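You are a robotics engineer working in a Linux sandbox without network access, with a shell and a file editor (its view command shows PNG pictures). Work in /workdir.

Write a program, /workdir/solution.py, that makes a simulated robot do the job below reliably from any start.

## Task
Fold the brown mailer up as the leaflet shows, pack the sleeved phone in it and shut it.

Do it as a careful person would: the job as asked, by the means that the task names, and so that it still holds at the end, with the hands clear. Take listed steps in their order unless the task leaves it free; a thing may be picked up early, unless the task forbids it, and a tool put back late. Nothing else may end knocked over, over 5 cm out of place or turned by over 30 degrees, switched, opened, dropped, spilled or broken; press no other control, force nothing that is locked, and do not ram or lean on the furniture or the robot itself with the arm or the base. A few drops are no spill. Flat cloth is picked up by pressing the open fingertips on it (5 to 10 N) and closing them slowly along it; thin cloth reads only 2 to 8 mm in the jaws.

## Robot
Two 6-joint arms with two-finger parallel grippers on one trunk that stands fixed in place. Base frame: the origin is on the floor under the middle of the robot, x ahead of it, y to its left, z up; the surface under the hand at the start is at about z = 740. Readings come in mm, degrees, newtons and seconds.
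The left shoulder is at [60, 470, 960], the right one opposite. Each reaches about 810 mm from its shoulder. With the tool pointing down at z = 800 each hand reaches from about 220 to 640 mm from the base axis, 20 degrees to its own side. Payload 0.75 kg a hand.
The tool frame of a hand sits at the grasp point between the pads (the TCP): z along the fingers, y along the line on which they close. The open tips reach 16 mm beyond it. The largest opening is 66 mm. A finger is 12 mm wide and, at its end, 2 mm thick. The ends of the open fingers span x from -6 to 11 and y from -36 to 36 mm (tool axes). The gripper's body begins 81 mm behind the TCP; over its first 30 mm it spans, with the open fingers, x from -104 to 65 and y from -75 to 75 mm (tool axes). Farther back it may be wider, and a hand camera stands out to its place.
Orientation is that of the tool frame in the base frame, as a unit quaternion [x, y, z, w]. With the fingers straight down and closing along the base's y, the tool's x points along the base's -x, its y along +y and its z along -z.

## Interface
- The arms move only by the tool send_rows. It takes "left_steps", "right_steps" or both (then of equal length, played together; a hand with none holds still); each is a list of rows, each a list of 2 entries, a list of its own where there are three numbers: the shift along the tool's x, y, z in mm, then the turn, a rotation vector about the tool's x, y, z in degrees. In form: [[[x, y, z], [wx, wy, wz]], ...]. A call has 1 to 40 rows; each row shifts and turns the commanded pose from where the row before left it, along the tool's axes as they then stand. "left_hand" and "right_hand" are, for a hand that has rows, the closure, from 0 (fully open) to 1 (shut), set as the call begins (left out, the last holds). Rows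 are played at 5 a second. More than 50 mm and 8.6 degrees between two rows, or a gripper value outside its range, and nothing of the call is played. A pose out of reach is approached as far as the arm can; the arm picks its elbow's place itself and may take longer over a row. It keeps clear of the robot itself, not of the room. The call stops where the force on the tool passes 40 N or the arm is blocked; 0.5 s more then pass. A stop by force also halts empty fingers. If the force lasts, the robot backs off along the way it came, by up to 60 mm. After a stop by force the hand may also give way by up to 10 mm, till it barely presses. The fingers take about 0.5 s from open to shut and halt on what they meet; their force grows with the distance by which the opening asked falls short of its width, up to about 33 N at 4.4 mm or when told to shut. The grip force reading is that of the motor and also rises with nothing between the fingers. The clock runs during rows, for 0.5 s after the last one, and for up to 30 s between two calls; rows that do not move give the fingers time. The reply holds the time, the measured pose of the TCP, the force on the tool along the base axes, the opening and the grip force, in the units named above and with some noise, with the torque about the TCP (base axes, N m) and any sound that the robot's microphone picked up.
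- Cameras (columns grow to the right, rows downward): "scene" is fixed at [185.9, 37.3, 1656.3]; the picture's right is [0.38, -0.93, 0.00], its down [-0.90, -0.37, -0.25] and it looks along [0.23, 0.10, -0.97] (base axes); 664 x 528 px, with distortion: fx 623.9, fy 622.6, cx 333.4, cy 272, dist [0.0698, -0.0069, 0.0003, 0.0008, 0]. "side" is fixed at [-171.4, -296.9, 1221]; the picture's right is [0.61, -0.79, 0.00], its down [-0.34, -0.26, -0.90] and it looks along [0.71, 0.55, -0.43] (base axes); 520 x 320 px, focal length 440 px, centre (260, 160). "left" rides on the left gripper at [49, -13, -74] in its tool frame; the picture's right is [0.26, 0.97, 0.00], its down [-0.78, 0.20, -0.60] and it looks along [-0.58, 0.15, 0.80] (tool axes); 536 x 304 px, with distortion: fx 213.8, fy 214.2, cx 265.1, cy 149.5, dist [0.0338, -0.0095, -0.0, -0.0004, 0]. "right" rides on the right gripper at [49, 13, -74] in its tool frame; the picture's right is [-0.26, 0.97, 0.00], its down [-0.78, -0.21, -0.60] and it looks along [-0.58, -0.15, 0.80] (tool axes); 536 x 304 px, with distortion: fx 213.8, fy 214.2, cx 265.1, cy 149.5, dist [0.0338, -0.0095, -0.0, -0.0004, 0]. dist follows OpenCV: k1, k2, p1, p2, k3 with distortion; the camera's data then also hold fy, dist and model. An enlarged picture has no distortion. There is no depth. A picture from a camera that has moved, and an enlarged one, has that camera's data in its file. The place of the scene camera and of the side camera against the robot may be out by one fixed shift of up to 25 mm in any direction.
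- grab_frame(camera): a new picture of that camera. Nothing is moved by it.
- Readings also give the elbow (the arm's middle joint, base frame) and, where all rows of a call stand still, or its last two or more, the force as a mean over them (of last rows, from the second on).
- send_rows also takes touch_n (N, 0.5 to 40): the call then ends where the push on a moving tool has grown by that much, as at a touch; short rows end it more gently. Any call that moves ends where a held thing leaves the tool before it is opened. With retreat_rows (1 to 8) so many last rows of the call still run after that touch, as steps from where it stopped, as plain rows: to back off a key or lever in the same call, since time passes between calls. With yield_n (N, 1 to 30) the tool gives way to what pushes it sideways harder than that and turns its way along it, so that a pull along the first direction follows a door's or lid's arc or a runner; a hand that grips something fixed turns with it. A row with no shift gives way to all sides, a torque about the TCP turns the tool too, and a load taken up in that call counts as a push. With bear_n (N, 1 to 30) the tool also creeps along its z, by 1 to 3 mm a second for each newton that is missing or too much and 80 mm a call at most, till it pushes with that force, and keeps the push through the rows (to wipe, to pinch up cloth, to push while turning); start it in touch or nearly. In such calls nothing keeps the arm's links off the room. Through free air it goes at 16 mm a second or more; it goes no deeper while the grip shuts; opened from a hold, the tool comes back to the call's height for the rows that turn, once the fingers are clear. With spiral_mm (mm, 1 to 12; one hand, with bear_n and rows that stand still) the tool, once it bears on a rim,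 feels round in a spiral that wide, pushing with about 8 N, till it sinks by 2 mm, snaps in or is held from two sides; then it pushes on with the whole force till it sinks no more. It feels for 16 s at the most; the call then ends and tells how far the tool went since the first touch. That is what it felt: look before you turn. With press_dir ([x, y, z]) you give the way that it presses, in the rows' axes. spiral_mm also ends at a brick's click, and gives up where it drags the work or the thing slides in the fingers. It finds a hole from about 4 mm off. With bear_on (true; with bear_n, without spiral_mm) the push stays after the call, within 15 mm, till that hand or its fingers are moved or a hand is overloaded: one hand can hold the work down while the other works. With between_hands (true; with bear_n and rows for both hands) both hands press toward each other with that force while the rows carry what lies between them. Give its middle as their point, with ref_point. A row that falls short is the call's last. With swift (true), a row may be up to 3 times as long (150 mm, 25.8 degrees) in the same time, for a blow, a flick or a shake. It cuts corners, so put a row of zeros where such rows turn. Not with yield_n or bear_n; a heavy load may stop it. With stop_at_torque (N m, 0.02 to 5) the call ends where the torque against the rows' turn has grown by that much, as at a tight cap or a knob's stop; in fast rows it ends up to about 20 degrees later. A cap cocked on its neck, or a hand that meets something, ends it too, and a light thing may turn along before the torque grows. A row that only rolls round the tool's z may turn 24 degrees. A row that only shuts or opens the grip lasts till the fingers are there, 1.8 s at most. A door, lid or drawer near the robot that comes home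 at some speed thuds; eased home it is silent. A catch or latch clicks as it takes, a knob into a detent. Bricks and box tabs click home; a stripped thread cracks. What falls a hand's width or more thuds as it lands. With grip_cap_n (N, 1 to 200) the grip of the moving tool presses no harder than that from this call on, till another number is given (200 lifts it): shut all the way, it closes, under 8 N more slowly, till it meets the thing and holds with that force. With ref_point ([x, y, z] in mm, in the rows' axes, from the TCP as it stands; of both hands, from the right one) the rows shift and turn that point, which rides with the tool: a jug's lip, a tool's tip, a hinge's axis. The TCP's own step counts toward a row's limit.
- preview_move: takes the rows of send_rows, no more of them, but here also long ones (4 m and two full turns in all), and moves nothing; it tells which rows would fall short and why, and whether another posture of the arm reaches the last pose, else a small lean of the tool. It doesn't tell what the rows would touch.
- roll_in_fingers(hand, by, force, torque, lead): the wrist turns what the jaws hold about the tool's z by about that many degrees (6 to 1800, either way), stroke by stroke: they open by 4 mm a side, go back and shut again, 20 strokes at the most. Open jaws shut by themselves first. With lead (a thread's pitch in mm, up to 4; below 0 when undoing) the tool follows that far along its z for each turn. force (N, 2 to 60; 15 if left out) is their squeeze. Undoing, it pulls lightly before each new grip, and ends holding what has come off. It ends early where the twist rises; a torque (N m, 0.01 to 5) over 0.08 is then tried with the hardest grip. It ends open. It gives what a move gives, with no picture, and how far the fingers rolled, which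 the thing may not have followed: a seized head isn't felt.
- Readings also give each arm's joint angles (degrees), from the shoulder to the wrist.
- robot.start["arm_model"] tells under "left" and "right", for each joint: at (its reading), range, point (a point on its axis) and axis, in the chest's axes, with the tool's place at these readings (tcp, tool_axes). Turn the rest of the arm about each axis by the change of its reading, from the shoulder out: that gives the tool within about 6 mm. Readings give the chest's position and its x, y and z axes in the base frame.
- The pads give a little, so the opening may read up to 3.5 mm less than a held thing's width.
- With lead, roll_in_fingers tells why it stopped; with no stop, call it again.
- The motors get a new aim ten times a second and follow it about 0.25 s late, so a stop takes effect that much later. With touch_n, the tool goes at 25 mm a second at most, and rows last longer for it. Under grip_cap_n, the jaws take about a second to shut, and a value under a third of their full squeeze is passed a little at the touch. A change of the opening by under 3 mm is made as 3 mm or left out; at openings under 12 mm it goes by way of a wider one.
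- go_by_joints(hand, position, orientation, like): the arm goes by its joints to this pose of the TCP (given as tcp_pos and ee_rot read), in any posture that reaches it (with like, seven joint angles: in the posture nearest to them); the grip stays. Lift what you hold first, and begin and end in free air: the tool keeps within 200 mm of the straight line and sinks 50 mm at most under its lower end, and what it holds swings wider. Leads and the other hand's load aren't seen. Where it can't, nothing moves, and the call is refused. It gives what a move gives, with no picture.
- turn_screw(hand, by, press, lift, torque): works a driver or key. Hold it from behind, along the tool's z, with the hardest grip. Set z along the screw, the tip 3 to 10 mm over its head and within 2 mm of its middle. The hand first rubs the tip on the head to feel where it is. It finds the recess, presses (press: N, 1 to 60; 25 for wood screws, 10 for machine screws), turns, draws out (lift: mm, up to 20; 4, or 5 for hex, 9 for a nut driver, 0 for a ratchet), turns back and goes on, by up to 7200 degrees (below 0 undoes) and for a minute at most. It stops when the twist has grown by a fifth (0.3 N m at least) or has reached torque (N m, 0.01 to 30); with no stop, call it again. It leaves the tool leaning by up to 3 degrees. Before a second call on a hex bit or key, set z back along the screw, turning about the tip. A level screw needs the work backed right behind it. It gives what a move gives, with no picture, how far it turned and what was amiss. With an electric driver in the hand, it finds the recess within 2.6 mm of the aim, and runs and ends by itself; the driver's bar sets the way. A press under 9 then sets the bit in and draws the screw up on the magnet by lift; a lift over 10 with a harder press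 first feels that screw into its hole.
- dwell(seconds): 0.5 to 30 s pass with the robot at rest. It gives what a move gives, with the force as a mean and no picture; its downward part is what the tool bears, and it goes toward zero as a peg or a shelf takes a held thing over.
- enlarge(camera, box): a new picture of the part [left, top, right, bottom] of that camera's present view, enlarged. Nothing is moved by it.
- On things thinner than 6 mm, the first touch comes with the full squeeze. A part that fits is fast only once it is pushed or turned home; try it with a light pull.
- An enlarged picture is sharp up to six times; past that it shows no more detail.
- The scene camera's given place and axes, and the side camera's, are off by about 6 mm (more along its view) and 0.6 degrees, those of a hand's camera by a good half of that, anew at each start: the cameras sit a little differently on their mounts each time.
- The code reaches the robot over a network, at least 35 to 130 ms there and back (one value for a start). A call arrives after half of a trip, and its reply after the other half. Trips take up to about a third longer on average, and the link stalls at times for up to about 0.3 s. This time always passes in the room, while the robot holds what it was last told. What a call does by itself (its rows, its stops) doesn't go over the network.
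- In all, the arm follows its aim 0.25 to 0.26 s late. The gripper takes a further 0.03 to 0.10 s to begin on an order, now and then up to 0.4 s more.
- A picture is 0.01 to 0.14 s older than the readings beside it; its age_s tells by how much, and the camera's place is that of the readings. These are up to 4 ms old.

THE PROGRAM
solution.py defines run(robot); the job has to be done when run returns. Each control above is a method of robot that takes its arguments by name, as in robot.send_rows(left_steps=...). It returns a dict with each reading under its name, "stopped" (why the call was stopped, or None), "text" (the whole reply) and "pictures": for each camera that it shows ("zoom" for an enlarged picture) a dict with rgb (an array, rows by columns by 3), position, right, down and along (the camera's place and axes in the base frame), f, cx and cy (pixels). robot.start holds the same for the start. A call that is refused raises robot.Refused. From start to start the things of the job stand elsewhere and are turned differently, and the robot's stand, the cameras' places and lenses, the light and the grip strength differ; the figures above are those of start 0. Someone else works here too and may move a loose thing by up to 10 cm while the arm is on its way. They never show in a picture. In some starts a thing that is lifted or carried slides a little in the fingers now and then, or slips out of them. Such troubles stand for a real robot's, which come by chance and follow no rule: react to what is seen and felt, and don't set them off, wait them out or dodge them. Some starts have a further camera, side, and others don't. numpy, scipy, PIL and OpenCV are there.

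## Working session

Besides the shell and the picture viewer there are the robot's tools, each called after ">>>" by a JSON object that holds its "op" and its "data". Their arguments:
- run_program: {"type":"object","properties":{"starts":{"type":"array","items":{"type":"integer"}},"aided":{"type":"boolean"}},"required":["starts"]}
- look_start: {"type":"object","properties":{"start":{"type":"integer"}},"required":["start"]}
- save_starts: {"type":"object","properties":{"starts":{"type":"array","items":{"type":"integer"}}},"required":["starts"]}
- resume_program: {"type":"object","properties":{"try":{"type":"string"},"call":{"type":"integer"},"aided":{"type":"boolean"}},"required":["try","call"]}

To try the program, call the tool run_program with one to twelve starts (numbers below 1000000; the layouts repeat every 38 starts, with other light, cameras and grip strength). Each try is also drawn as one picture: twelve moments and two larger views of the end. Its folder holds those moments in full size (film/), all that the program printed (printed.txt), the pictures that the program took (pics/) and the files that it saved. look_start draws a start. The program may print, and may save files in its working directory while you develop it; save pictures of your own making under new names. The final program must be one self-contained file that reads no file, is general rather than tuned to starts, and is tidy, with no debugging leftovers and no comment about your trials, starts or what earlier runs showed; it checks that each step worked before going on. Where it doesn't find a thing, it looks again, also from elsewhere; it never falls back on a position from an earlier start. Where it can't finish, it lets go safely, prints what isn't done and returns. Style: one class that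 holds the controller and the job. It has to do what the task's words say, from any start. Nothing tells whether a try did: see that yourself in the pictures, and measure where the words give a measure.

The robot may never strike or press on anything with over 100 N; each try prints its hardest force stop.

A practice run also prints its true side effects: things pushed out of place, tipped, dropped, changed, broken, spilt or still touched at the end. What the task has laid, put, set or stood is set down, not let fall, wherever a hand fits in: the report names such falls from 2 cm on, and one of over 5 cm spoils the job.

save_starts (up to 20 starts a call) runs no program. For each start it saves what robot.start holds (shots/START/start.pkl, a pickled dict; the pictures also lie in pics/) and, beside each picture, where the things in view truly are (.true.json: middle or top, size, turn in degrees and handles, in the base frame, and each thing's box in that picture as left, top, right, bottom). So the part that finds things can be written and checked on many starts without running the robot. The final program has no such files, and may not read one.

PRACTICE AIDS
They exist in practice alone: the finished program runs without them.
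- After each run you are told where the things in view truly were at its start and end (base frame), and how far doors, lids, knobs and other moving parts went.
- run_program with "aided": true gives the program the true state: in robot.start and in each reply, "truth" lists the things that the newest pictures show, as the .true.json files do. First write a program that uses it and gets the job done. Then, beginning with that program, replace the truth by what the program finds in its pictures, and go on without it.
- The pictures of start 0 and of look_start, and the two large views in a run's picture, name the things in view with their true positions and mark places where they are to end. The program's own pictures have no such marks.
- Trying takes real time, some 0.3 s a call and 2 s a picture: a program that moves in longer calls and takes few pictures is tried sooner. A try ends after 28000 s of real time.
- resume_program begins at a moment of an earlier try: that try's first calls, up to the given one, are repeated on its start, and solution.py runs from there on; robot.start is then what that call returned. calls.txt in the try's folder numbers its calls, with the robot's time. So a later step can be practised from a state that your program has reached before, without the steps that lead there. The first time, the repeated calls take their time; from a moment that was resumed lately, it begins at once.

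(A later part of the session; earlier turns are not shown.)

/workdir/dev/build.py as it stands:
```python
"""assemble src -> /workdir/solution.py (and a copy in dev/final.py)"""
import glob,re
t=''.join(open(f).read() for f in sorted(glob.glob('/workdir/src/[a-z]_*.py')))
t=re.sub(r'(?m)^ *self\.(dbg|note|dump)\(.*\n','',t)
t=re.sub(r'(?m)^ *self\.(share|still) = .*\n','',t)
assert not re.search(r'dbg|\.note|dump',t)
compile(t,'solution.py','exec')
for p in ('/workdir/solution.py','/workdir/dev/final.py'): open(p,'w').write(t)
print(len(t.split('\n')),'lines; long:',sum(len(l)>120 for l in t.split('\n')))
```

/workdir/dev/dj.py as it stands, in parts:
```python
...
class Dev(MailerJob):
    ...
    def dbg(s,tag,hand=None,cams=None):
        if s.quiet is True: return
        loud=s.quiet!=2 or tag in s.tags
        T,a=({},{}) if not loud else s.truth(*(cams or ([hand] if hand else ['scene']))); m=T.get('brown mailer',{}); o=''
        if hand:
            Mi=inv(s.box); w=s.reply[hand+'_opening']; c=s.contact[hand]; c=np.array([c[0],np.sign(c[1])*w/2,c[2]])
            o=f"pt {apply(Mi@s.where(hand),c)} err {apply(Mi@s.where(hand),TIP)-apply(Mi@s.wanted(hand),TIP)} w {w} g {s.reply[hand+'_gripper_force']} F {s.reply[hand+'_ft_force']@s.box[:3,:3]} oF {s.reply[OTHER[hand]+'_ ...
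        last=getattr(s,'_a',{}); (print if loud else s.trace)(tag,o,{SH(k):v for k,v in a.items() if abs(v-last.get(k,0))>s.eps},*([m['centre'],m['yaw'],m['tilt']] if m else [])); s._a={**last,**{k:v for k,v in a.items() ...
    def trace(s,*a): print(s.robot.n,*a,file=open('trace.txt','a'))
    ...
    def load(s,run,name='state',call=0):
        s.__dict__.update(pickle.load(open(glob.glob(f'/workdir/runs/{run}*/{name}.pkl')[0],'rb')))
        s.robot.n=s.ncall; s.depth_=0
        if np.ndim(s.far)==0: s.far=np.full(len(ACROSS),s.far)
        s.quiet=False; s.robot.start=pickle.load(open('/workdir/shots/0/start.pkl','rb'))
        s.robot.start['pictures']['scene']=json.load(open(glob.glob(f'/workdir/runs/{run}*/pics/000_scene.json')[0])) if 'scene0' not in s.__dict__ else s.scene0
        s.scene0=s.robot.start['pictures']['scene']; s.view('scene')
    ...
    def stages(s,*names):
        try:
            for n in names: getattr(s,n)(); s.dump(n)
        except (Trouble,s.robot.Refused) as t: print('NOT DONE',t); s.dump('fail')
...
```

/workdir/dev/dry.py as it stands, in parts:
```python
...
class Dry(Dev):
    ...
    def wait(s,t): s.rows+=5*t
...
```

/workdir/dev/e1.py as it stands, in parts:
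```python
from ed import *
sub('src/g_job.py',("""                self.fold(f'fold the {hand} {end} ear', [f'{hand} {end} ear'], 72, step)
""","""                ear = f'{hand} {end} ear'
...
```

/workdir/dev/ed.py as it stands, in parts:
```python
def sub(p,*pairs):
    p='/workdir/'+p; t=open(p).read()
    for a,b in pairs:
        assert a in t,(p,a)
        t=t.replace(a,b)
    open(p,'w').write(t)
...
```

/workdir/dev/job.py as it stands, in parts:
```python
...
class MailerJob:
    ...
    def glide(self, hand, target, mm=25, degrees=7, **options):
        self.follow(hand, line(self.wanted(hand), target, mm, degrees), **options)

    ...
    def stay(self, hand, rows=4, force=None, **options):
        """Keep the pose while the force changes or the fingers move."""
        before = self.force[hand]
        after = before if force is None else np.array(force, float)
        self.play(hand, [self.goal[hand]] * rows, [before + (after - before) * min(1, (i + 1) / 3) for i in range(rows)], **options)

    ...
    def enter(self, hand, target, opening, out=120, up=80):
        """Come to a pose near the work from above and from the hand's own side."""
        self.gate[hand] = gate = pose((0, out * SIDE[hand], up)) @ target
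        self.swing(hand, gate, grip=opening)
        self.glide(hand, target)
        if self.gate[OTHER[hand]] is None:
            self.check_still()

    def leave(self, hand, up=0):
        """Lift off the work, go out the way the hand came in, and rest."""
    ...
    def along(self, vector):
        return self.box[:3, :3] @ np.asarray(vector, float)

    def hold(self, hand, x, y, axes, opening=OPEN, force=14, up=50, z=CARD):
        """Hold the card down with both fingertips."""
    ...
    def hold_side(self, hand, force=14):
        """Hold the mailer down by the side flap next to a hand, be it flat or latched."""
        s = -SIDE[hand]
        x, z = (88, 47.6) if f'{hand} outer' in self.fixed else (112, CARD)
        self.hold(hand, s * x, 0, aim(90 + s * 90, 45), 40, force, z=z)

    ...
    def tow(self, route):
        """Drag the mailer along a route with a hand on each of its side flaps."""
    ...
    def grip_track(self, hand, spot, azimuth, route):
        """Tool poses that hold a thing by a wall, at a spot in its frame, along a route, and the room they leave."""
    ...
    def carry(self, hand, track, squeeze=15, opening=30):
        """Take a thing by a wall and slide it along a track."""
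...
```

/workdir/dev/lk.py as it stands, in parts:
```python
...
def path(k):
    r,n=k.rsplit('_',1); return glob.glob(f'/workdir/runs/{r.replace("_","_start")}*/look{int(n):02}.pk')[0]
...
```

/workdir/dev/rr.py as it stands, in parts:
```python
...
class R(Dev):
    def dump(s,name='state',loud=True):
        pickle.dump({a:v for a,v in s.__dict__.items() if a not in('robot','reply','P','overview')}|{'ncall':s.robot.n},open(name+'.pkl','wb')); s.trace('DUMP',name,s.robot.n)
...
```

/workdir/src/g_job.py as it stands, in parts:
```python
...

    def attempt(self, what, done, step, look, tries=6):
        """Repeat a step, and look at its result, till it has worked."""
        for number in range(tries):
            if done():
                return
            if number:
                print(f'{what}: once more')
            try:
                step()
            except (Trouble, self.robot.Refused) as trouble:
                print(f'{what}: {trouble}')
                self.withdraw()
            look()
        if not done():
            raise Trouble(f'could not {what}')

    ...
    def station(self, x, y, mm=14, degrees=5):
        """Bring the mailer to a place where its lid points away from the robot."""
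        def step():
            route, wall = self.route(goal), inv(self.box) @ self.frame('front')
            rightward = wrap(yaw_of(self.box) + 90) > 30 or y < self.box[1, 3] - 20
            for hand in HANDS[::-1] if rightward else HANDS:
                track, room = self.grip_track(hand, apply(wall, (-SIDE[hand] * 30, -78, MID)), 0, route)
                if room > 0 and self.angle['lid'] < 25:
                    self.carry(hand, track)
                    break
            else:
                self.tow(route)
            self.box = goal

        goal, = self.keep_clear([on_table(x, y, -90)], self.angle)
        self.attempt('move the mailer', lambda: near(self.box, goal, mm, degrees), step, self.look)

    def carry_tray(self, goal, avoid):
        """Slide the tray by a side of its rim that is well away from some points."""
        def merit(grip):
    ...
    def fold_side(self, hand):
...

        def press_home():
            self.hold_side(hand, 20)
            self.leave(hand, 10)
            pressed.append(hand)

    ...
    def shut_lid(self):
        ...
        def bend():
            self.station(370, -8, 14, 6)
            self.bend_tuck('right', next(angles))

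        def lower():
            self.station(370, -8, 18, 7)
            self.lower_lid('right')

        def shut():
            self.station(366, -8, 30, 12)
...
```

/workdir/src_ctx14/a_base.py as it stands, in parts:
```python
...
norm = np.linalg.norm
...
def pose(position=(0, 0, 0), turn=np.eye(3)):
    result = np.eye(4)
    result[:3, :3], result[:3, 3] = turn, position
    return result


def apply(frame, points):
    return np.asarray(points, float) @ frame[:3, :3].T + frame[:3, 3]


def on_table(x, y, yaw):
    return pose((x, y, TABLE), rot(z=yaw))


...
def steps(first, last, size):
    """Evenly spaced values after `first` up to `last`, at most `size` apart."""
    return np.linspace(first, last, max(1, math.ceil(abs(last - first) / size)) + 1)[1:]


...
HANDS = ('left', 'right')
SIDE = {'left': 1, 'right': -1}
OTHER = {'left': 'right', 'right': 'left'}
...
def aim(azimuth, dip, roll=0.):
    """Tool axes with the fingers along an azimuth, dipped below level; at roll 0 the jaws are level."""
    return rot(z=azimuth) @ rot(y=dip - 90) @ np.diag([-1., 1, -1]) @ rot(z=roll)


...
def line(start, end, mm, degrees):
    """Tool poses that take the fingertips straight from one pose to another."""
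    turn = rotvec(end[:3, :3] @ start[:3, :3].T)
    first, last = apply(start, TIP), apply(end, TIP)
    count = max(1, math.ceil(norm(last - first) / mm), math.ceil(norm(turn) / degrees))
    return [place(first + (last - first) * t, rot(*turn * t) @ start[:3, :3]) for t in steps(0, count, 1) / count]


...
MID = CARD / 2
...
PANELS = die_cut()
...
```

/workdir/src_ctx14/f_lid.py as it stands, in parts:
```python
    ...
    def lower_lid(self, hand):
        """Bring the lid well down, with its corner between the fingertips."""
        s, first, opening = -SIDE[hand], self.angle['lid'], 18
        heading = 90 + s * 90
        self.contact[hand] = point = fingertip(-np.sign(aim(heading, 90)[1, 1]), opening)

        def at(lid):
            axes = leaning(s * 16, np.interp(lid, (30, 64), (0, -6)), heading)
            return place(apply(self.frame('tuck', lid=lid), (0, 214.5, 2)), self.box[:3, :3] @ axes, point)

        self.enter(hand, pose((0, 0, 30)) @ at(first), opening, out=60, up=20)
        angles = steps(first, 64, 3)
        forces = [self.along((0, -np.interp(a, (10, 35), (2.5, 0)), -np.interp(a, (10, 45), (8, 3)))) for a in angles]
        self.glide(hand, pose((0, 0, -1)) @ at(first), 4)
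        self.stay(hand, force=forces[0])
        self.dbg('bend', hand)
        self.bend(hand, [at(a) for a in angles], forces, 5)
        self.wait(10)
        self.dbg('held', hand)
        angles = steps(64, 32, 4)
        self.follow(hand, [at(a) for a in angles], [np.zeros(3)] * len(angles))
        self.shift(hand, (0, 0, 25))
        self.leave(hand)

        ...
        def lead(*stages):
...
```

```bash
cd /workdir/dev; python3 - <<'E'
from ed import *
sub('src/g_job.py',
("""        def press_home():
            self.hold_side(hand, 20)
            self.leave(hand, 10)
""","""        def press_home():
            self.hold(hand, s * 81, 0, aim(90 + s * 90, 32), 40, 20, z=46)
            self.leave(hand, 10)
"""),
("look, tries=6)","look, tries=8)"),
("""            self.station(370, -8, 18, 7)
            self.lower_lid('right')
""","""            self.station(370, -8, 18, 7)
            self.hold('left', -89, -27, aim(0, 45), 30, z=47.6)
            self.lower_lid('right')
"""),
("""            for hand in HANDS[::-1] if rightward else HANDS:
                track, room = self.grip_track(hand, apply(wall, (-SIDE[hand] * 30, -78, MID)), 0, route)
                if room > 0 and self.angle['lid'] < 25:
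                    self.carry(hand, track)
                    break
            else:
                self.tow(route)
            self.box = goal

""","""            for hand in HANDS[::-1] if rightward else HANDS:
                track, room = self.grip_track(hand, apply(wall, (-SIDE[hand] * 30, -78, MID)), 0, route)
                if room > 0 and self.angle['lid'] < 25 and hand not in failed:
                    failed.add(hand)
                    self.carry(hand, track)
                    failed.clear()
                    break
            else:
                failed.clear()
                self.tow(route)
            self.box = goal

        failed = set()
"""))
sub('src/f_lid.py',
('''        """Bring the lid well down, with its corner between the fingertips."""''',
'''        """Bring the lid well down, with its corner between the fingertips. The other
        hand, which holds the mailer, makes way before the lid's wing reaches it."""'''),
("""        self.enter(hand, pose((0, 0, 30)) @ at(first), opening, out=60, up=20)
        angles = steps(first, 64, 3)
        forces = [self.along((0, -np.interp(a, (10, 35), (2.5, 0)), -np.interp(a, (10, 45), (8, 3)))) for a in angles]
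        self.glide(hand, pose((0, 0, -1)) @ at(first), 4)
        self.stay(hand, force=forces[0])
        self.dbg('bend', hand)
        self.bend(hand, [at(a) for a in angles], forces, 5)
        self.wait(10)
""","""        def lead(start, end, calls):
            angles = steps(start, end, 3)
            forces = [self.along((0, -np.interp(a, (10, 35), (2.5, 0)), -np.interp(a, (10, 45), (5, 3)))) for a in angles]
            self.bend(hand, [at(a) for a in angles], forces, calls)

        self.enter(hand, pose((0, 0, 30)) @ at(first), opening, out=60, up=20)
        self.glide(hand, pose((0, 0, -1)) @ at(first), 4)
        self.stay(hand, force=(0, 0, -5))
        self.dbg('bend', hand)
        lead(first, 40, 3)
        self.leave(OTHER[hand], 10)
        lead(40, 64, 2)
        self.wait(10)
"""))
sub('src/a_base.py',("math.ceil(norm(last - first) / mm), math.ceil(norm(turn) / degrees))","math.ceil(norm(last - first) / mm - 1e-6), math.ceil(norm(turn) / degrees))"))
E
cat > t24.py <<'E'
from dry import *
A={n:90 for n in PANELS if n!='base'}
for x,y in((370,-8),(388,10),(352,-26),(388,-26),(352,10)):
    j=Dry(on_table(x,y,-90),{**A,'lid':0,'tuck':48,'back':87}); j.far[:]=540; j.fixed|={'left outer','right outer'}; j.skip=('tuck','lid','left top','left inner','left outer')
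    j.hold('left', -89, -27, aim(0, 45), 30, z=47.6); j.lower_lid('right'); print(x,y,{k:(round(v[0]),v[1]) for k,v in j.worst.items()})
for h in HANDS:
  s=-SIDE[h]
  for dx,dy in((0,0),(20,20),(-20,-20),(20,-20),(-20,20)):
    j=Dry(on_table(350+dx,20+s*20+dy,-90),{**A,'lid':0,'tuck':15,'back':87,'left wing':0,'right wing':0}); j.far[:]=540; j.skip=(h+' top',h+' inner',h+' outer')
    j.hold(h, s * 81, 0, aim(90 + s * 90, 32), 40, 20, z=46); j.leave(h,10); print(h,dx,dy,{k:(round(v[0]),v[1]) for k,v in j.worst.items()})
E
python3 t24.py
cat > /workdir/solution.py <<'E'
import sys; sys.path.insert(0,'/workdir/dev')
from dj import *
def run(robot):
    j=Dev(robot); j.load('108_start163','bend_the_tuck_flap')
    j.dbg('start',None,['scene','left'])
    j.quiet=2; j.tags=('bend','held')
    j.stages('shut_lid')
E
```

```text
bend       fing 8 l:Lfe | body 30 l: | tab 70 l: | slab 99 l: | leaf 174 r: | lee 21 l:j5 | hands 81 r: | t 13
bend       fing 30 r: | body 30 r: | tab 223 r: | slab 218 r: | leaf 185 r: | lee 29 r:j2 | hands 68 r: | t 14
bend       fing 30 r: | body 30 r: | tab 213 r: | slab 192 r: | leaf 208 r: | lee 33 r:j2 | hands 58 r: | t 15
bend       fing 30 r: | body 30 r: | tab 199 r: | slab 167 r: | leaf 223 r: | lee 35 r:j2 | hands 49 r: | t 16
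bend       fing 8 l:Lfe | body 26 r:tuck | tab 70 l: | slab 99 l: | leaf 182 l: | lee 21 l:j5 | hands 42 l: | t 21
bend       fing 30 r: | body 11 r:tuck | tab 160 r: | slab 113 r: | leaf 247 r: | lee 35 r:j5 | hands 99 r: | t 22
370 -8 {'fing': (30, 'r:'), 'body': (15, 'r:tuck'), 'tab': (168, 'r:'), 'slab': (121, 'r:'), 'leaf': (204, 'r:'), 'lee': (24, 'r:j3'), 'hands': (99, 'r:')}
bend       fing 8 l:Lfe | body 30 l: | tab 70 l: | slab 116 l: | leaf 156 r: | lee 15 r:j2 | hands 81 r: | t 13
bend       fing 30 r: | body 30 r: | tab 223 r: | slab 232 r: | leaf 167 r: | lee 21 r:j2 | hands 68 r: | t 15
bend       fing 30 r: | body 30 r: | tab 213 r: | slab 205 r: | leaf 190 r: | lee 26 r:j2 | hands 58 r: | t 16
bend       fing 30 r: | body 30 r: | tab 199 r: | slab 180 r: | leaf 205 r: | lee 29 r:j2 | hands 49 r: | t 17
bend       fing 8 l:Lfe | body 26 r:tuck | tab 70 l: | slab 116 l: | leaf 164 l: | lee 24 l:j5 | hands 42 l: | t 22
bend       fing 30 r: | body 11 r:tuck | tab 160 r: | slab 126 r: | leaf 229 r: | lee 34 r:j2 | hands 99 r: | t 23
388 10 {'fing': (30, 'r:'), 'body': (15, 'r:tuck'), 'tab': (168, 'r:'), 'slab': (122, 'r:'), 'leaf': (185, 'r:'), 'lee': (24, 'r:j3'), 'hands': (99, 'r:')}
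bend       fing 8 l:Lfe | body 30 l: | tab 70 l: | slab 81 l: | leaf 192 r: | lee 19 l:j5 | hands 81 r: | t 12
bend       fing 30 r: | body 30 r: | tab 223 r: | slab 205 r: | leaf 203 r: | lee 35 r:j2 | hands 68 r: | t 14
bend       fing 30 r: | body 30 r: | tab 213 r: | slab 180 r: | leaf 226 r: | lee 38 r:j2 | hands 58 r: | t 15
bend       fing 30 r: | body 30 r: | tab 199 r: | slab 155 r: | leaf 241 r: | lee 40 r:j2 | hands 49 r: | t 16
bend       fing 8 l:Lfe | body 26 r:tuck | tab 70 l: | slab 81 l: | leaf 200 l: | lee 19 l:j5 | hands 42 l: | t 21
bend       fing 30 r: | body 11 r:tuck | tab 160 r: | slab 101 r: | leaf 265 r: | lee 31 r:j5 | hands 99 r: | t 22
352 -26 {'fing': (30, 'r:'), 'body': (15, 'r:tuck'), 'tab': (168, 'r:'), 'slab': (110, 'r:'), 'leaf': (222, 'r:'), 'lee': (24, 'r:j3'), 'hands': (99, 'r:')}
bend       fing 8 l:Lfe | body 30 l: | tab 70 l: | slab 116 l: | leaf 156 r: | lee 22 l:j5 | hands 81 r: | t 13
bend       fing 30 r: | body 30 r: | tab 223 r: | slab 232 r: | leaf 167 r: | lee 29 r:j2 | hands 68 r: | t 14
bend       fing 30 r: | body 30 r: | tab 213 r: | slab 205 r: | leaf 190 r: | lee 33 r:j2 | hands 58 r: | t 15
bend       fing 30 r: | body 30 r: | tab 199 r: | slab 180 r: | leaf 205 r: | lee 36 r:j2 | hands 49 r: | t 16
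bend       fing 8 l:Lfe | body 26 r:tuck | tab 70 l: | slab 116 l: | leaf 164 l: | lee 22 l:j5 | hands 42 l: | t 22
bend       fing 30 r: | body 11 r:tuck | tab 160 r: | slab 126 r: | leaf 229 r: | lee 34 r:j5 | hands 99 r: | t 23
388 -26 {'fing': (30, 'r:'), 'body': (15, 'r:tuck'), 'tab': (168, 'r:'), 'slab': (122, 'r:'), 'leaf': (186, 'r:'), 'lee': (24, 'r:j3'), 'hands': (99, 'r:')}
bend       fing 8 l:Lfe | body 30 l: | tab 70 l: | slab 81 l: | leaf 192 r: | lee 22 l:j5 | hands 81 r: | t 13
bend       fing 30 r: | body 30 r: | tab 223 r: | slab 205 r: | leaf 203 r: | lee 28 r:j2 | hands 68 r: | t 14
bend       fing 30 r: | body 30 r: | tab 213 r: | slab 180 r: | leaf 226 r: | lee 32 r:j2 | hands 58 r: | t 15
bend       fing 30 r: | body 30 r: | tab 199 r: | slab 155 r: | leaf 241 r: | lee 34 r:j2 | hands 49 r: | t 16
bend       fing 8 l:Lfe | body 26 r:tuck | tab 70 l: | slab 81 l: | leaf 200 l: | lee 22 l:j5 | hands 42 l: | t 21
bend       fing 30 r: | body 11 r:tuck | tab 160 r: | slab 101 r: | leaf 265 r: | lee 35 r:j5 | hands 99 r: | t 22
352 10 {'fing': (30, 'r:'), 'body': (15, 'r:tuck'), 'tab': (168, 'r:'), 'slab': (110, 'r:'), 'leaf': (221, 'r:'), 'lee': (24, 'r:j3'), 'hands': (99, 'r:')}
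left 0 0 {'fing': (6, 'l:Lbe'), 'body': (22, 'l:Lwing'), 'tab': (45, 'l:'), 'slab': (105, 'l:'), 'leaf': (163, 'l:'), 'lee': (24, 'l:j3'), 'hands': (99, 'l:')}
left 20 20 {'fing': (6, 'l:Lbe'), 'body': (22, 'l:Lwing'), 'tab': (45, 'l:'), 'slab': (122, 'l:'), 'leaf': (143, 'l:'), 'lee': (24, 'l:j3'), 'hands': (99, 'l:')}
left -20 -20 {'fing': (6, 'l:Lbe'), 'body': (22, 'l:Lwing'), 'tab': (45, 'l:'), 'slab': (85, 'l:'), 'leaf': (183, 'l:'), 'lee': (24, 'l:j3'), 'hands': (99, 'l:')}
left 20 -20 {'fing': (6, 'l:Lbe'), 'body': (22, 'l:Lwing'), 'tab': (45, 'l:'), 'slab': (122, 'l:'), 'leaf': (143, 'l:'), 'lee': (24, 'l:j3'), 'hands': (99, 'l:')}
left -20 20 {'fing': (6, 'l:Lbe'), 'body': (22, 'l:Lwing'), 'tab': (45, 'l:'), 'slab': (85, 'l:'), 'leaf': (183, 'l:'), 'lee': (21, 'l:j6'), 'hands': (99, 'l:')}
right 0 0 {'fing': (6, 'r:Rbe'), 'body': (22, 'r:Rwing'), 'tab': (45, 'r:'), 'slab': (105, 'r:'), 'leaf': (163, 'r:'), 'lee': (24, 'r:j3'), 'hands': (99, 'r:')}
right 20 20 {'fing': (6, 'r:Rbe'), 'body': (22, 'r:Rwing'), 'tab': (45, 'r:'), 'slab': (122, 'r:'), 'leaf': (143, 'r:'), 'lee': (24, 'r:j3'), 'hands': (99, 'r:')}
right -20 -20 {'fing': (6, 'r:Rbe'), 'body': (22, 'r:Rwing'), 'tab': (45, 'r:'), 'slab': (85, 'r:'), 'leaf': (183, 'r:'), 'lee': (24, 'r:j3'), 'hands': (99, 'r:')}
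right 20 -20 {'fing': (6, 'r:Rbe'), 'body': (22, 'r:Rwing'), 'tab': (45, 'r:'), 'slab': (122, 'r:'), 'leaf': (143, 'r:'), 'lee': (24, 'r:j3'), 'hands': (99, 'r:')}
right -20 20 {'fing': (6, 'r:Rbe'), 'body': (22, 'r:Rwing'), 'tab': (45, 'r:'), 'slab': (85, 'r:'), 'leaf': (183, 'r:'), 'lee': (24, 'r:j3'), 'hands': (99, 'r:')}
```

>>> {"op": "resume_program", "data": {"try": "108_start163", "call": 940, "aided": true}}

```text
start 163: the program ran to its end; ended at 1986 s after 97 calls; force stops 0; side effects: rb tray was pushed out of place; picture: runs/110_start163/film.png
truly, at the start (base frame, mm): brown mailer middle [364.0, 196.0, 741.0], turned 172.0 degrees; sleeved phone middle [343.0, -150.0, 756.0], turned -74.0 degrees; brown mailer inside top [363.0, 192.0, 743.0], turned 172.0 degrees; brown mailer front wall middle [375.0, 272.0, 741.0], turned to 0.0 degrees (shut 90.0, open 0.0); brown mailer tuck flap middle [332.0, -24.0, 741.0], turned to -0.0 degrees (shut 90.0, open 0.0); brown mailer lid middle [342.0, 46.0, 741.0], turned to -0.0 degrees (shut 90.0, open 0.0); brown mailer right lid wing middle [245.0, 58.0, 741.0], turned to 0.0 degrees (shut 90.0, open 0.0); brown mailer left front ear middle [487.0, 255.0, 741.0], turned to -0.0 degrees (shut 90.0, open 0.0); brown mailer right front ear middle [263.0, 287.0, 741.0], turned to -0.0 degrees (shut 90.0, open 0.0); blue parts tray middle [343.0, -150.0, 745.0], turned -74.0 degrees; brown mailer left outer wall middle [479.0, 180.0, 741.0], turned to 0.0 degrees (shut 90.0, open 0.0); brown mailer back wall middle [353.0, 120.0, 741.0], turned to -0.0 degrees (shut 90.0, open 0.0); brown mailer right outer wall middle [249.0, 213.0, 741.0], turned to 0.0 degrees (shut 90.0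, open 0.0); brown mailer left lid wing middle [439.0, 30.0, 741.0], turned to 0.0 degrees (shut 90.0, open 0.0); brown mailer right back ear middle [241.0, 138.0, 741.0], turned to 0.0 degrees (shut 90.0, open 0.0); brown mailer left wall top middle [504.0, 176.0, 741.0], turned to 0.0 degrees (shut 90.0, open 0.0)
truly, at the end (base frame, mm): brown mailer middle [364.0, -8.0, 741.0], turned -88.0 degrees; sleeved phone middle [371.0, -5.0, 755.0], turned 2.0 degrees; brown mailer inside top [368.0, -8.0, 743.0], turned -88.0 degrees; blue parts tray middle [356.0, -313.0, 745.0], turned -73.0 degrees; brown mailer right wall top middle [367.0, -98.0, 786.0], turned to 94.6 degrees (shut 90.0, open 0.0); brown mailer right front ear middle [336.0, -99.0, 763.0], turned to 89.4 degrees (shut 90.0, open 0.0); brown mailer left wall top middle [361.0, 82.0, 786.0], turned to 93.7 degrees (shut 90.0, open 0.0); brown mailer left front ear middle [330.0, 81.0, 763.0], turned to 89.4 degrees (shut 90.0, open 0.0); brown mailer right outer wall middle [367.0, -101.0, 764.0], turned to 89.4 degrees (shut 90.0, open 0.0); brown mailer left outer wall middle [361.0, 86.0, 764.0], turned to 89.4 degrees (shut 90.0, open 0.0); brown mailer right inner wall middle [367.0, -94.0, 764.0], turned to 84.4 degrees (shut 90.0, open 0.0); brown mailer right lid wing middle [366.0, -89.0, 768.0], turned to 92.2 degrees (shut 90.0, open 0.0); brown mailer left inner wall middle [361.0, 79.0, 764.0], turned to 85.4 degrees (shut 90.0, open 0.0); brown mailer left lid wing middle [360.0, 72.0, 768.0], turned to 95.9 degrees (shut 90.0, open 0.0); brown mailer left back ear middle [391.0, 83.0, 762.0], turned to 89.5 degrees (shut 90.0, open 0.0); brown mailer right back ear middle [397.0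, -97.0, 762.0], turned to 89.5 degrees (shut 90.0, open 0.0)
truly, parts that move: brown mailer front wall turns from 90 (shut) to 0 (open) degrees: 0 at the start, 0 to 153.7 on the way, 89.3 at the end; brown mailer tuck flap turns from 90 (shut) to 0 (open) degrees: -0 at the start, -0 to 110.6 on the way, 88 at the end; brown mailer lid turns from 90 (shut) to 0 (open) degrees: -0 at the start, -4.8 to 91.4 on the way, 91.4 at the end; brown mailer right lid wing turns from 90 (shut) to 0 (open) degrees: 0 at the start, 0 to 163.9 on the way, 92.2 at the end; brown mailer left front ear turns from 90 (shut) to 0 (open) degrees: -0 at the start, -56.4 to 148.8 on the way, 89.4 at the end; brown mailer right front ear turns from 90 (shut) to 0 (open) degrees: -0 at the start, -56.4 to 147.9 on the way, 89.4 at the end; brown mailer left outer wall turns from 90 (shut) to 0 (open) degrees: 0 at the start, -0.3 to 90.6 on the way, 89.4 at the end; brown mailer back wall turns from 90 (shut) to 0 (open) degrees: -0 at the start, -0 to 147 on the way, 91.2 at the end
 err [ 3.5  1.7 -1.7] w 17.7 g 0.0 F [-4.9  6.4  0.9] oF [-1.2 -1.7 16.4] {'lid': 40.8} [368.0, -8.0, 741.0] -90.0 0
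bend pt [ -0.  -44.7 104.8] err [-0.  -2.5 -0.8] w 17.8 g 0.7 F [-7.2  3.9  1. ] oF [ 1.  -0.   0.7] {'lid': 54.8, 'Ltop': 93.7} [368.0, -8.0, 741.0] -90.0 0
bend pt [  0.6 -53.7  81.8] err [ 0.6 -2.9 -3.3] w 18.0 g 0.1 F [-0.1 -0.3  3.6] oF [ 0.6 -1.3  1.8] {'lid': 67.8} [369.0, -8.0, 741.0] -90.0 0
held pt [  1.4 -54.   79.8] err [ 1.4 -3.3 -5.3] w 17.8 g 0.2 F [ 0.3 -0.8  2.6] oF [-0.4 -1.6  0.5] {'lid': 69.1} [369.0, -8.0, 741.0] -90.0 0
LOOK29 0.99 [369.  -3.] -89.4 e[-4.4 -0.4] 0.6 lid 39 Rinner 90/84
STEP shut the lid 0
LOOK30 0.98 [364.  -3.] -87.8 e[-5.7 -0.4] 0.4 lid 39/41
bend pt [  0.6 -47.4 119.6] err [ 0.7 -0.8 -1. ] w 40.0 g 0.0 F [-1.5  0.6  2.5] oF [ 2.2  5.1 18.9] {'lid': 44.6} [364.0, -8.0, 741.0] -88.0 0
bend pt [  0.1 -59.5  93.8] err [ 0.6 -0.2 -1. ] w 40.0 g 0.7 F [-0.6 -0.2  4.9] oF [ 2.   5.2 16.9] {'tuck': 52.3, 'lid': 58.0} [364.0, -8.0, 741.0] -88.0 0
bend pt [  0.2 -60.5  82.7] err [ 0.1 -1.7 -1.9] w 40.4 g 1.1 F [-2.2 -2.6  4.5] oF [ 2.1  5.9 16.3] {'tuck': 63.0, 'lid': 61.7} [364.0, -8.0, 741.0] -88.0 0
bend pt [ -0.5 -56.6  76.7] err [-0.4 -1.9 -0.9] w 40.6 g 2.0 F [ 4.2 -8.3  4. ] oF [ 2.4  5.8 16.5] {'tuck': 77.8} [364.0, -8.0, 741.0] -88.0 0
bend pt [ -0.5 -50.4  68.6] err [-0.7  0.2 -0.7] w 40.8 g 2.8 F [ 2.3 -8.8  3. ] oF [ 2.4  5.9 16.1] {'tuck': 99.7, 'lid': 64.8} [364.0, -8.0, 741.0] -88.0 0
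bend pt [  0.7 -47.4  59.6] err [0.1 2.7 0.3] w 40.9 g 2.9 F [-5.4 -2.2  5.7] oF [ 2.5  6.2 16.7] {'tuck': 110.6, 'lid': 68.9} [364.0, -8.0, 741.0] -88.0 0
bend pt [  1.3 -48.4  50.9] err [1.2 5.3 3.2] w 41.2 g 3.7 F [-4.3 -1.6  5. ] oF [ 2.2  5.  16.5] {'lid': 74.3} [364.0, -8.0, 741.0] -88.0 0
bend pt [  1.1 -49.4  42.7] err [2.  8.9 4.6] w 41.7 g 5.3 F [-3.1  0.9  4.8] oF [ 0.5  5.9 17.4] {'tuck': 108.0, 'lid': 79.2} [364.0, -8.0, 741.0] -88.0 0
bend pt [  2.7 -31.6  59.7] err [ 2.7 -0.8 -3.7] w 40.0 g 0.3 F [-5.9  4.2 -2.8] oF [-0.2  5.4 18.7] {'tuck': 97.1, 'lid': 81.3} [364.0, -8.0, 741.0] -88.0 0
bend pt [  1.  -32.7  50.7] err [ 2.8 -1.  -3.5] w 40.0 g 0.8 F [-0.1  0.   5.3] oF [ 1.1  4.9 18.1] {'tuck': 92.0, 'lid': 87.4} [364.0, -8.0, 741.0] -88.0 0
bend pt [ -0.6 -32.1  45.4] err [ 1.8 -0.6  1.9] w 40.2 g 1.0 F [ 5.2 -4.  13.6] oF [ 2.   5.8 15.9] {'tuck': 88.6, 'lid': 90.9} [364.0, -8.0, 741.0] -88.0 0
LOOK31 0.99 [363.  -4.] -87.5 e[-4.5 -1.1] 0.7 front 87 lid 91 tuck 84 Rinner 90/84
DUMP shut_lid 1037
```

```bash
cd /workdir; head -14 runs/110_start163/printed.txt | cut -c1-250; grep -h GAUGE runs/10[45]_*/out.txt | awk 'NR%2==0' | tr '\n' ';'; cat > /workdir/solution.py <<'E'
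import sys; sys.path.insert(0,'/workdir/dev')
from dj import *
def run(robot):
    j=Dev(robot); j.load('108_start163','l28')
    j.dbg('start',None,['scene','left'])
    j.quiet=2; j.tags=('dragged','gripped')
    j.stages('shut_lid')
E
```

```text
start  {'Rwing': 92.3, 'Rtop': 94.7, 'Rfe': 89.4, 'Lwing': 95.9, 'Ltop': 93.5, 'Lfe': 89.4, 'Router': 89.4, 'Rinner': 84.3, 'Louter': 89.4, 'Linner': 85.6, 'Rbe': 89.5, 'Lbe': 89.5} [369.0, -10.0, 741.0] -89.0 0
LOOK28 0.99 [368.  -6.] -88.8 e[-3.9 -1. ] 0.7 lid 0 tuck 47 Rinner 90/84
STEP lower the lid 0
bend pt [  0.3  39.5 154.1] err [ 0.2 -1.4 -2.6] w 17.8 g 0.0 F [ 1.  -0.5  7.5] oF [-1.8 -2.4 17.6] {'tuck': 50.8, 'Ltop': 95.0, 'lid': 7.6, 'front': 89.7, 'back': 91.3} [368.0, -8.0, 741.0] -90.0 0
bend pt [  2.1  11.2 143.8] err [ 2.1 -2.8 -7.6] w 17.6 g 0.2 F [-7.1  9.   1.5] oF [-1.5 -2.2 17.7] {'lid': 23.0} [368.0, -8.0, 741.0] -90.0 0
bend pt [  1.8  -8.8 139.5] err [ 3.3 -0.  -4.2] w 17.6 g 0.0 F [-7.   7.8  1.9] oF [-1.4 -2.4 16.5] {'lid': 30.6} [368.0, -8.0, 741.0] -90.0 0
bend pt [  0.7 -25.5 126.8] err [ 3.5  1.7 -1.7] w 17.7 g 0.0 F [-4.9  6.4  0.9] oF [-1.2 -1.7 16.4] {'lid': 40.8} [368.0, -8.0, 741.0] -90.0 0
bend pt [ -0.  -44.7 104.8] err [-0.  -2.5 -0.8] w 17.8 g 0.7 F [-7.2  3.9  1. ] oF [ 1.  -0.   0.7] {'lid': 54.8, 'Ltop': 93.7} [368.0, -8.0, 741.0] -90.0 0
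bend pt [  0.6 -53.7  81.8] err [ 0.6 -2.9 -3.3] w 18.0 g 0.1 F [-0.1 -0.3  3.6] oF [ 0.6 -1.3  1.8] {'lid': 67.8} [369.0, -8.0, 741.0] -90.0 0
held pt [  1.4 -54.   79.8] err [ 1.4 -3.3 -5.3] w 17.8 g 0.2 F [ 0.3 -0.8  2.6] oF [-0.4 -1.6  0.5] {'lid': 69.1} [369.0, -8.0, 741.0] -90.0 0
LOOK29 0.99 [369.  -3.] -89.4 e[-4.4 -0.4] 0.6 lid 39 Rinner 90/84
STEP shut the lid 0
LOOK30 0.98 [364.  -3.] -87.8 e[-5.7 -0.4] 0.4 lid 39/41
bend pt [  0.6 -47.4 119.6] err [ 0.7 -0.8 -1. ] w 40.0 g 0.0 F [-1.5  0.6  2.5] oF [ 2.2  5.1 18.9] {'lid': 44.6} [364.0, -8.0, 741.0] -88.0 0
GAUGE [-6.7  2.3] -0.06;GAUGE [7.9 4.5] 0.3;GAUGE [1.1 5.6] 0.6;GAUGE [-0.7  1.2] 0.59;GAUGE [-4.2  1.4] 0.63;GAUGE [-8.4  1.2] 0.14;GAUGE [-6.4  2.4] -0.04;GAUGE [ 0.8 -2.6] -0.59;GAUGE [-4.6  3.2] 0.34;GAUGE [0.  1.3] -0.24;GAUGE [0.1 6.7] 0.85;GAUGE [2.2 4. ] 0.22;
```

>>> {"op": "resume_program", "data": {"try": "108_start163", "call": 959, "aided": true}}

```text
start 163: the program ran to its end; ended at 2118 s after 144 calls; force stops 0; side effects: rb tray was pushed out of place; picture: runs/111_start163/film.png
truly, at the start (base frame, mm): brown mailer middle [364.0, 196.0, 741.0], turned 172.0 degrees; sleeved phone middle [343.0, -150.0, 756.0], turned -74.0 degrees; brown mailer inside top [363.0, 192.0, 743.0], turned 172.0 degrees; brown mailer front wall middle [375.0, 272.0, 741.0], turned to 0.0 degrees (shut 90.0, open 0.0); brown mailer tuck flap middle [332.0, -24.0, 741.0], turned to -0.0 degrees (shut 90.0, open 0.0); brown mailer lid middle [342.0, 46.0, 741.0], turned to -0.0 degrees (shut 90.0, open 0.0); brown mailer right lid wing middle [245.0, 58.0, 741.0], turned to 0.0 degrees (shut 90.0, open 0.0); brown mailer left front ear middle [487.0, 255.0, 741.0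], turned to -0.0 degrees (shut 90.0, open 0.0); brown mailer right front ear middle [263.0, 287.0, 741.0], turned to -0.0 degrees (shut 90.0, open 0.0); blue parts tray middle [343.0, -150.0, 745.0], turned -74.0 degrees; brown mailer left outer wall middle [479.0, 180.0, 741.0], turned to 0.0 degrees (shut 90.0, open 0.0); brown mailer back wall middle [353.0, 120.0, 741.0], turned to -0.0 degrees (shut 90.0, open 0.0); brown mailer right outer wall middle [249.0, 213.0, 741.0], turned to 0.0 degrees (shut 90.0, open 0.0); brown mailer left lid wing middle [439.0, 30.0, 741.0], turned to 0.0 degrees (shut 90.0, open 0.0); brown mailer right back ear middle [241.0, 138.0, 741.0], turned to 0.0 degrees (shut 90.0, open 0.0); brown mailer left wall top middle [504.0, 176.0, 741.0], turned to 0.0 degrees (shut 90.0, open 0.0)
truly, at the end (base frame, mm): brown mailer middle [368.0, -6.0, 741.0], turned -91.0 degrees; sleeved phone middle [385.0, -5.0, 755.0], turned 1.0 degrees; brown mailer inside top [372.0, -6.0, 743.0], turned -91.0 degrees; blue parts tray middle [356.0, -313.0, 745.0], turned -73.0 degrees; brown mailer right wall top middle [366.0, -96.0, 786.0], turned to 94.6 degrees (shut 90.0, open 0.0); brown mailer right front ear middle [335.0, -96.0, 763.0], turned to 89.4 degrees (shut 90.0, open 0.0); brown mailer left wall top middle [369.0, 84.0, 786.0], turned to 93.8 degrees (shut 90.0, open 0.0); brown mailer right outer wall middle [366.0, -100.0, 764.0], turned to 89.4 degrees (shut 90.0, open 0.0); brown mailer left outer wall middle [369.0, 87.0, 764.0], turned to 89.4 degrees (shut 90.0, open 0.0); brown mailer right inner wall middle [366.0, -93.0, 764.0], turned to 84.4 degrees (shut 90.0, open 0.0); brown mailer right lid wing middle [365.0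, -88.0, 768.0], turned to 92.0 degrees (shut 90.0, open 0.0); brown mailer left inner wall middle [369.0, 80.0, 764.0], turned to 85.3 degrees (shut 90.0, open 0.0); brown mailer left lid wing middle [368.0, 74.0, 768.0], turned to 95.9 degrees (shut 90.0, open 0.0); brown mailer front wall middle [313.0, -5.0, 764.0], turned to 88.9 degrees (shut 90.0, open 0.0); brown mailer tuck flap middle [316.0, -5.0, 763.0], turned to 88.5 degrees (shut 90.0, open 0.0); brown mailer lid middle [368.0, -6.0, 784.0], turned to 90.9 degrees (shut 90.0, open 0.0)
truly, parts that move: brown mailer front wall turns from 90 (shut) to 0 (open) degrees: 0 at the start, 0 to 89.8 on the way, 88.9 at the end; brown mailer tuck flap turns from 90 (shut) to 0 (open) degrees: -0 at the start, -0 to 111.3 on the way, 88.5 at the end; brown mailer lid turns from 90 (shut) to 0 (open) degrees: -0 at the start, -0 to 90.9 on the way, 90.9 at the end; brown mailer right lid wing turns from 90 (shut) to 0 (open) degrees: 0 at the start, 0 to 92.3 on the way, 92 at the end; brown mailer left front ear turns from 90 (shut) to 0 (open) degrees: -0 at the start, -0 to 89.5 on the way, 89.4 at the end; brown mailer right front ear turns from 90 (shut) to 0 (open) degrees: -0 at the start, -0 to 89.5 on the way, 89.4 at the end; brown mailer left outer wall turns from 90 (shut) to 0 (open) degrees: 0 at the start, 0 to 89.5 on the way, 89.4 at the end; brown mailer back wall turns from 90 (shut) to 0 (open) degrees: -0 at the start, -0 to 91.7 on the way, 91.6 at the end
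start  {'Rwing': 92.2, 'Lwing': 95.8, 'Ltop': 93.4, 'Rtop': 94.7, 'Lfe': 89.4, 'Louter': 89.4, 'Router': 89.4, 'Linner': 85.6, 'Rinner': 84.4, 'tuck': 49.6, 'lid': 8.1, 'front': 89.7} [259.0, -2.0, 741.0] -96.0 0
LOOK29 0.98 [258.   1.] -95.3 e[-2.2 -1.4] 0.5 lid 7/8 tuck 50/50 Rinner 90/84
STEP lower the lid 0
STEP move the mailer 0
SHORT ["left hand out of reach, approached as far as the arm can: row 2 (row 2: the arm would meet the robot's body; short by 10.0 mm and 0.0 degrees)"]
move the mailer: left hand out of reach, approached as far as the arm can
LOOK30 0.96 [258.   2.] -95.6 e[-2.3 -1.6] 0.5 Rinner 90/84
move the mailer: once more
STEP move the mailer 1
SHORT ["right hand out of reach, approached as far as the arm can: row 1 (row 1: the arm would meet the robot's body; short by 13.0 mm and 1.0 degrees)"]
move the mailer: right hand out of reach, approached as far as the arm can
LOOK31 0.96 [264.  12.] -95.7 e[-2.7 -1.4] 0.7 Rinner 90/84
move the mailer: once more
STEP move the mailer 2
dragged pt [-90.6  41.8  45. ] err [-7.   5.8 -7.2] w 0.0 g 22.3 F [-2.4 -4.9  3.1] oF [ 2.3 -7.8 13.9] {'Rfe': 89.5, 'back': 90.4} [309.0, -6.0, 741.0] -92.0 0
dragged pt [91.3 48.  48.7] err [-0.8  4.4 -0.3] w 0.0 g 25.5 F [ 2.3 -7.8 13.9] oF [-2.4 -4.9  3.1] {'Lbe': 89.5} [309.0, -6.0, 741.0] -92.0 0
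LOOK32 0.99 [308.  -3.] -91.3 e[-3.4 -0.9] 0.8 Rinner 90/84
move the mailer: once more
STEP move the mailer 3
gripped pt [-30.  -54.9  23.3] err [ 0.  -0.5 -2. ] w 2.1 g 17.2 F [2.4 1.7 8.1] oF [0.8 0.1 2. ] {'lid': 5.5, 'tuck': 65.9} [309.0, -9.0, 741.0] -91.0 0
LOOK33 0.99 [371.  -6.] -90.8 e[-4.1 -1.3] 0.5 lid 4 Rinner 90/84
LOOK34 0.98 [371.  -2.] -91.7 e[-4.  -0.9] 0.4 lid 38/40 tuck 59/66 Rinner 90/84
STEP shut the lid 0
LOOK35 0.98 [368.  -0.] -90.7 e[-5.7 -0.3] 0.2 lid 40/41 tuck 64/66 Rinner 90/84
LOOK36 0.99 [366.  -2.] -90.4 e[-4.  -1.3] 0.6 front 87/89 lid 90 tuck 85/88 Rinner 90/84
DUMP shut_lid 1103
```

```bash
cd /workdir/dev; python3 build.py; cp final.py final_old.py; rm -rf ../src_ctx15; cp -r ../src ../src_ctx15; cat > rec.py <<'E'
import sys,pickle; sys.path.insert(0,'/workdir/dev')
import final_old
class Rec:
    def __init__(s,r): s.r=r; s.f=open('rec.pk','wb'); pickle.dump(r.start,s.f)
    def __getattr__(s,n):
        f=getattr(s.r,n)
        if not callable(f) or n=='Refused': return f
        def g(**k):
            r=f(**k); pickle.dump((n,k,r if n in('grab_frame','enlarge') else {a:b for a,b in r.items() if a!='pictures'}),s.f); s.f.flush(); return r
        return g
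def run(robot): final_old.run(Rec(robot))
E
cp rec.py ../solution.py
df -h /workdir | tail -1; du -sh ../runs/108_start161
```

```text
1724 lines; long: 30
/dev/vda        252G  8.8G   73G  11% /
265M	../runs/108_start161
```

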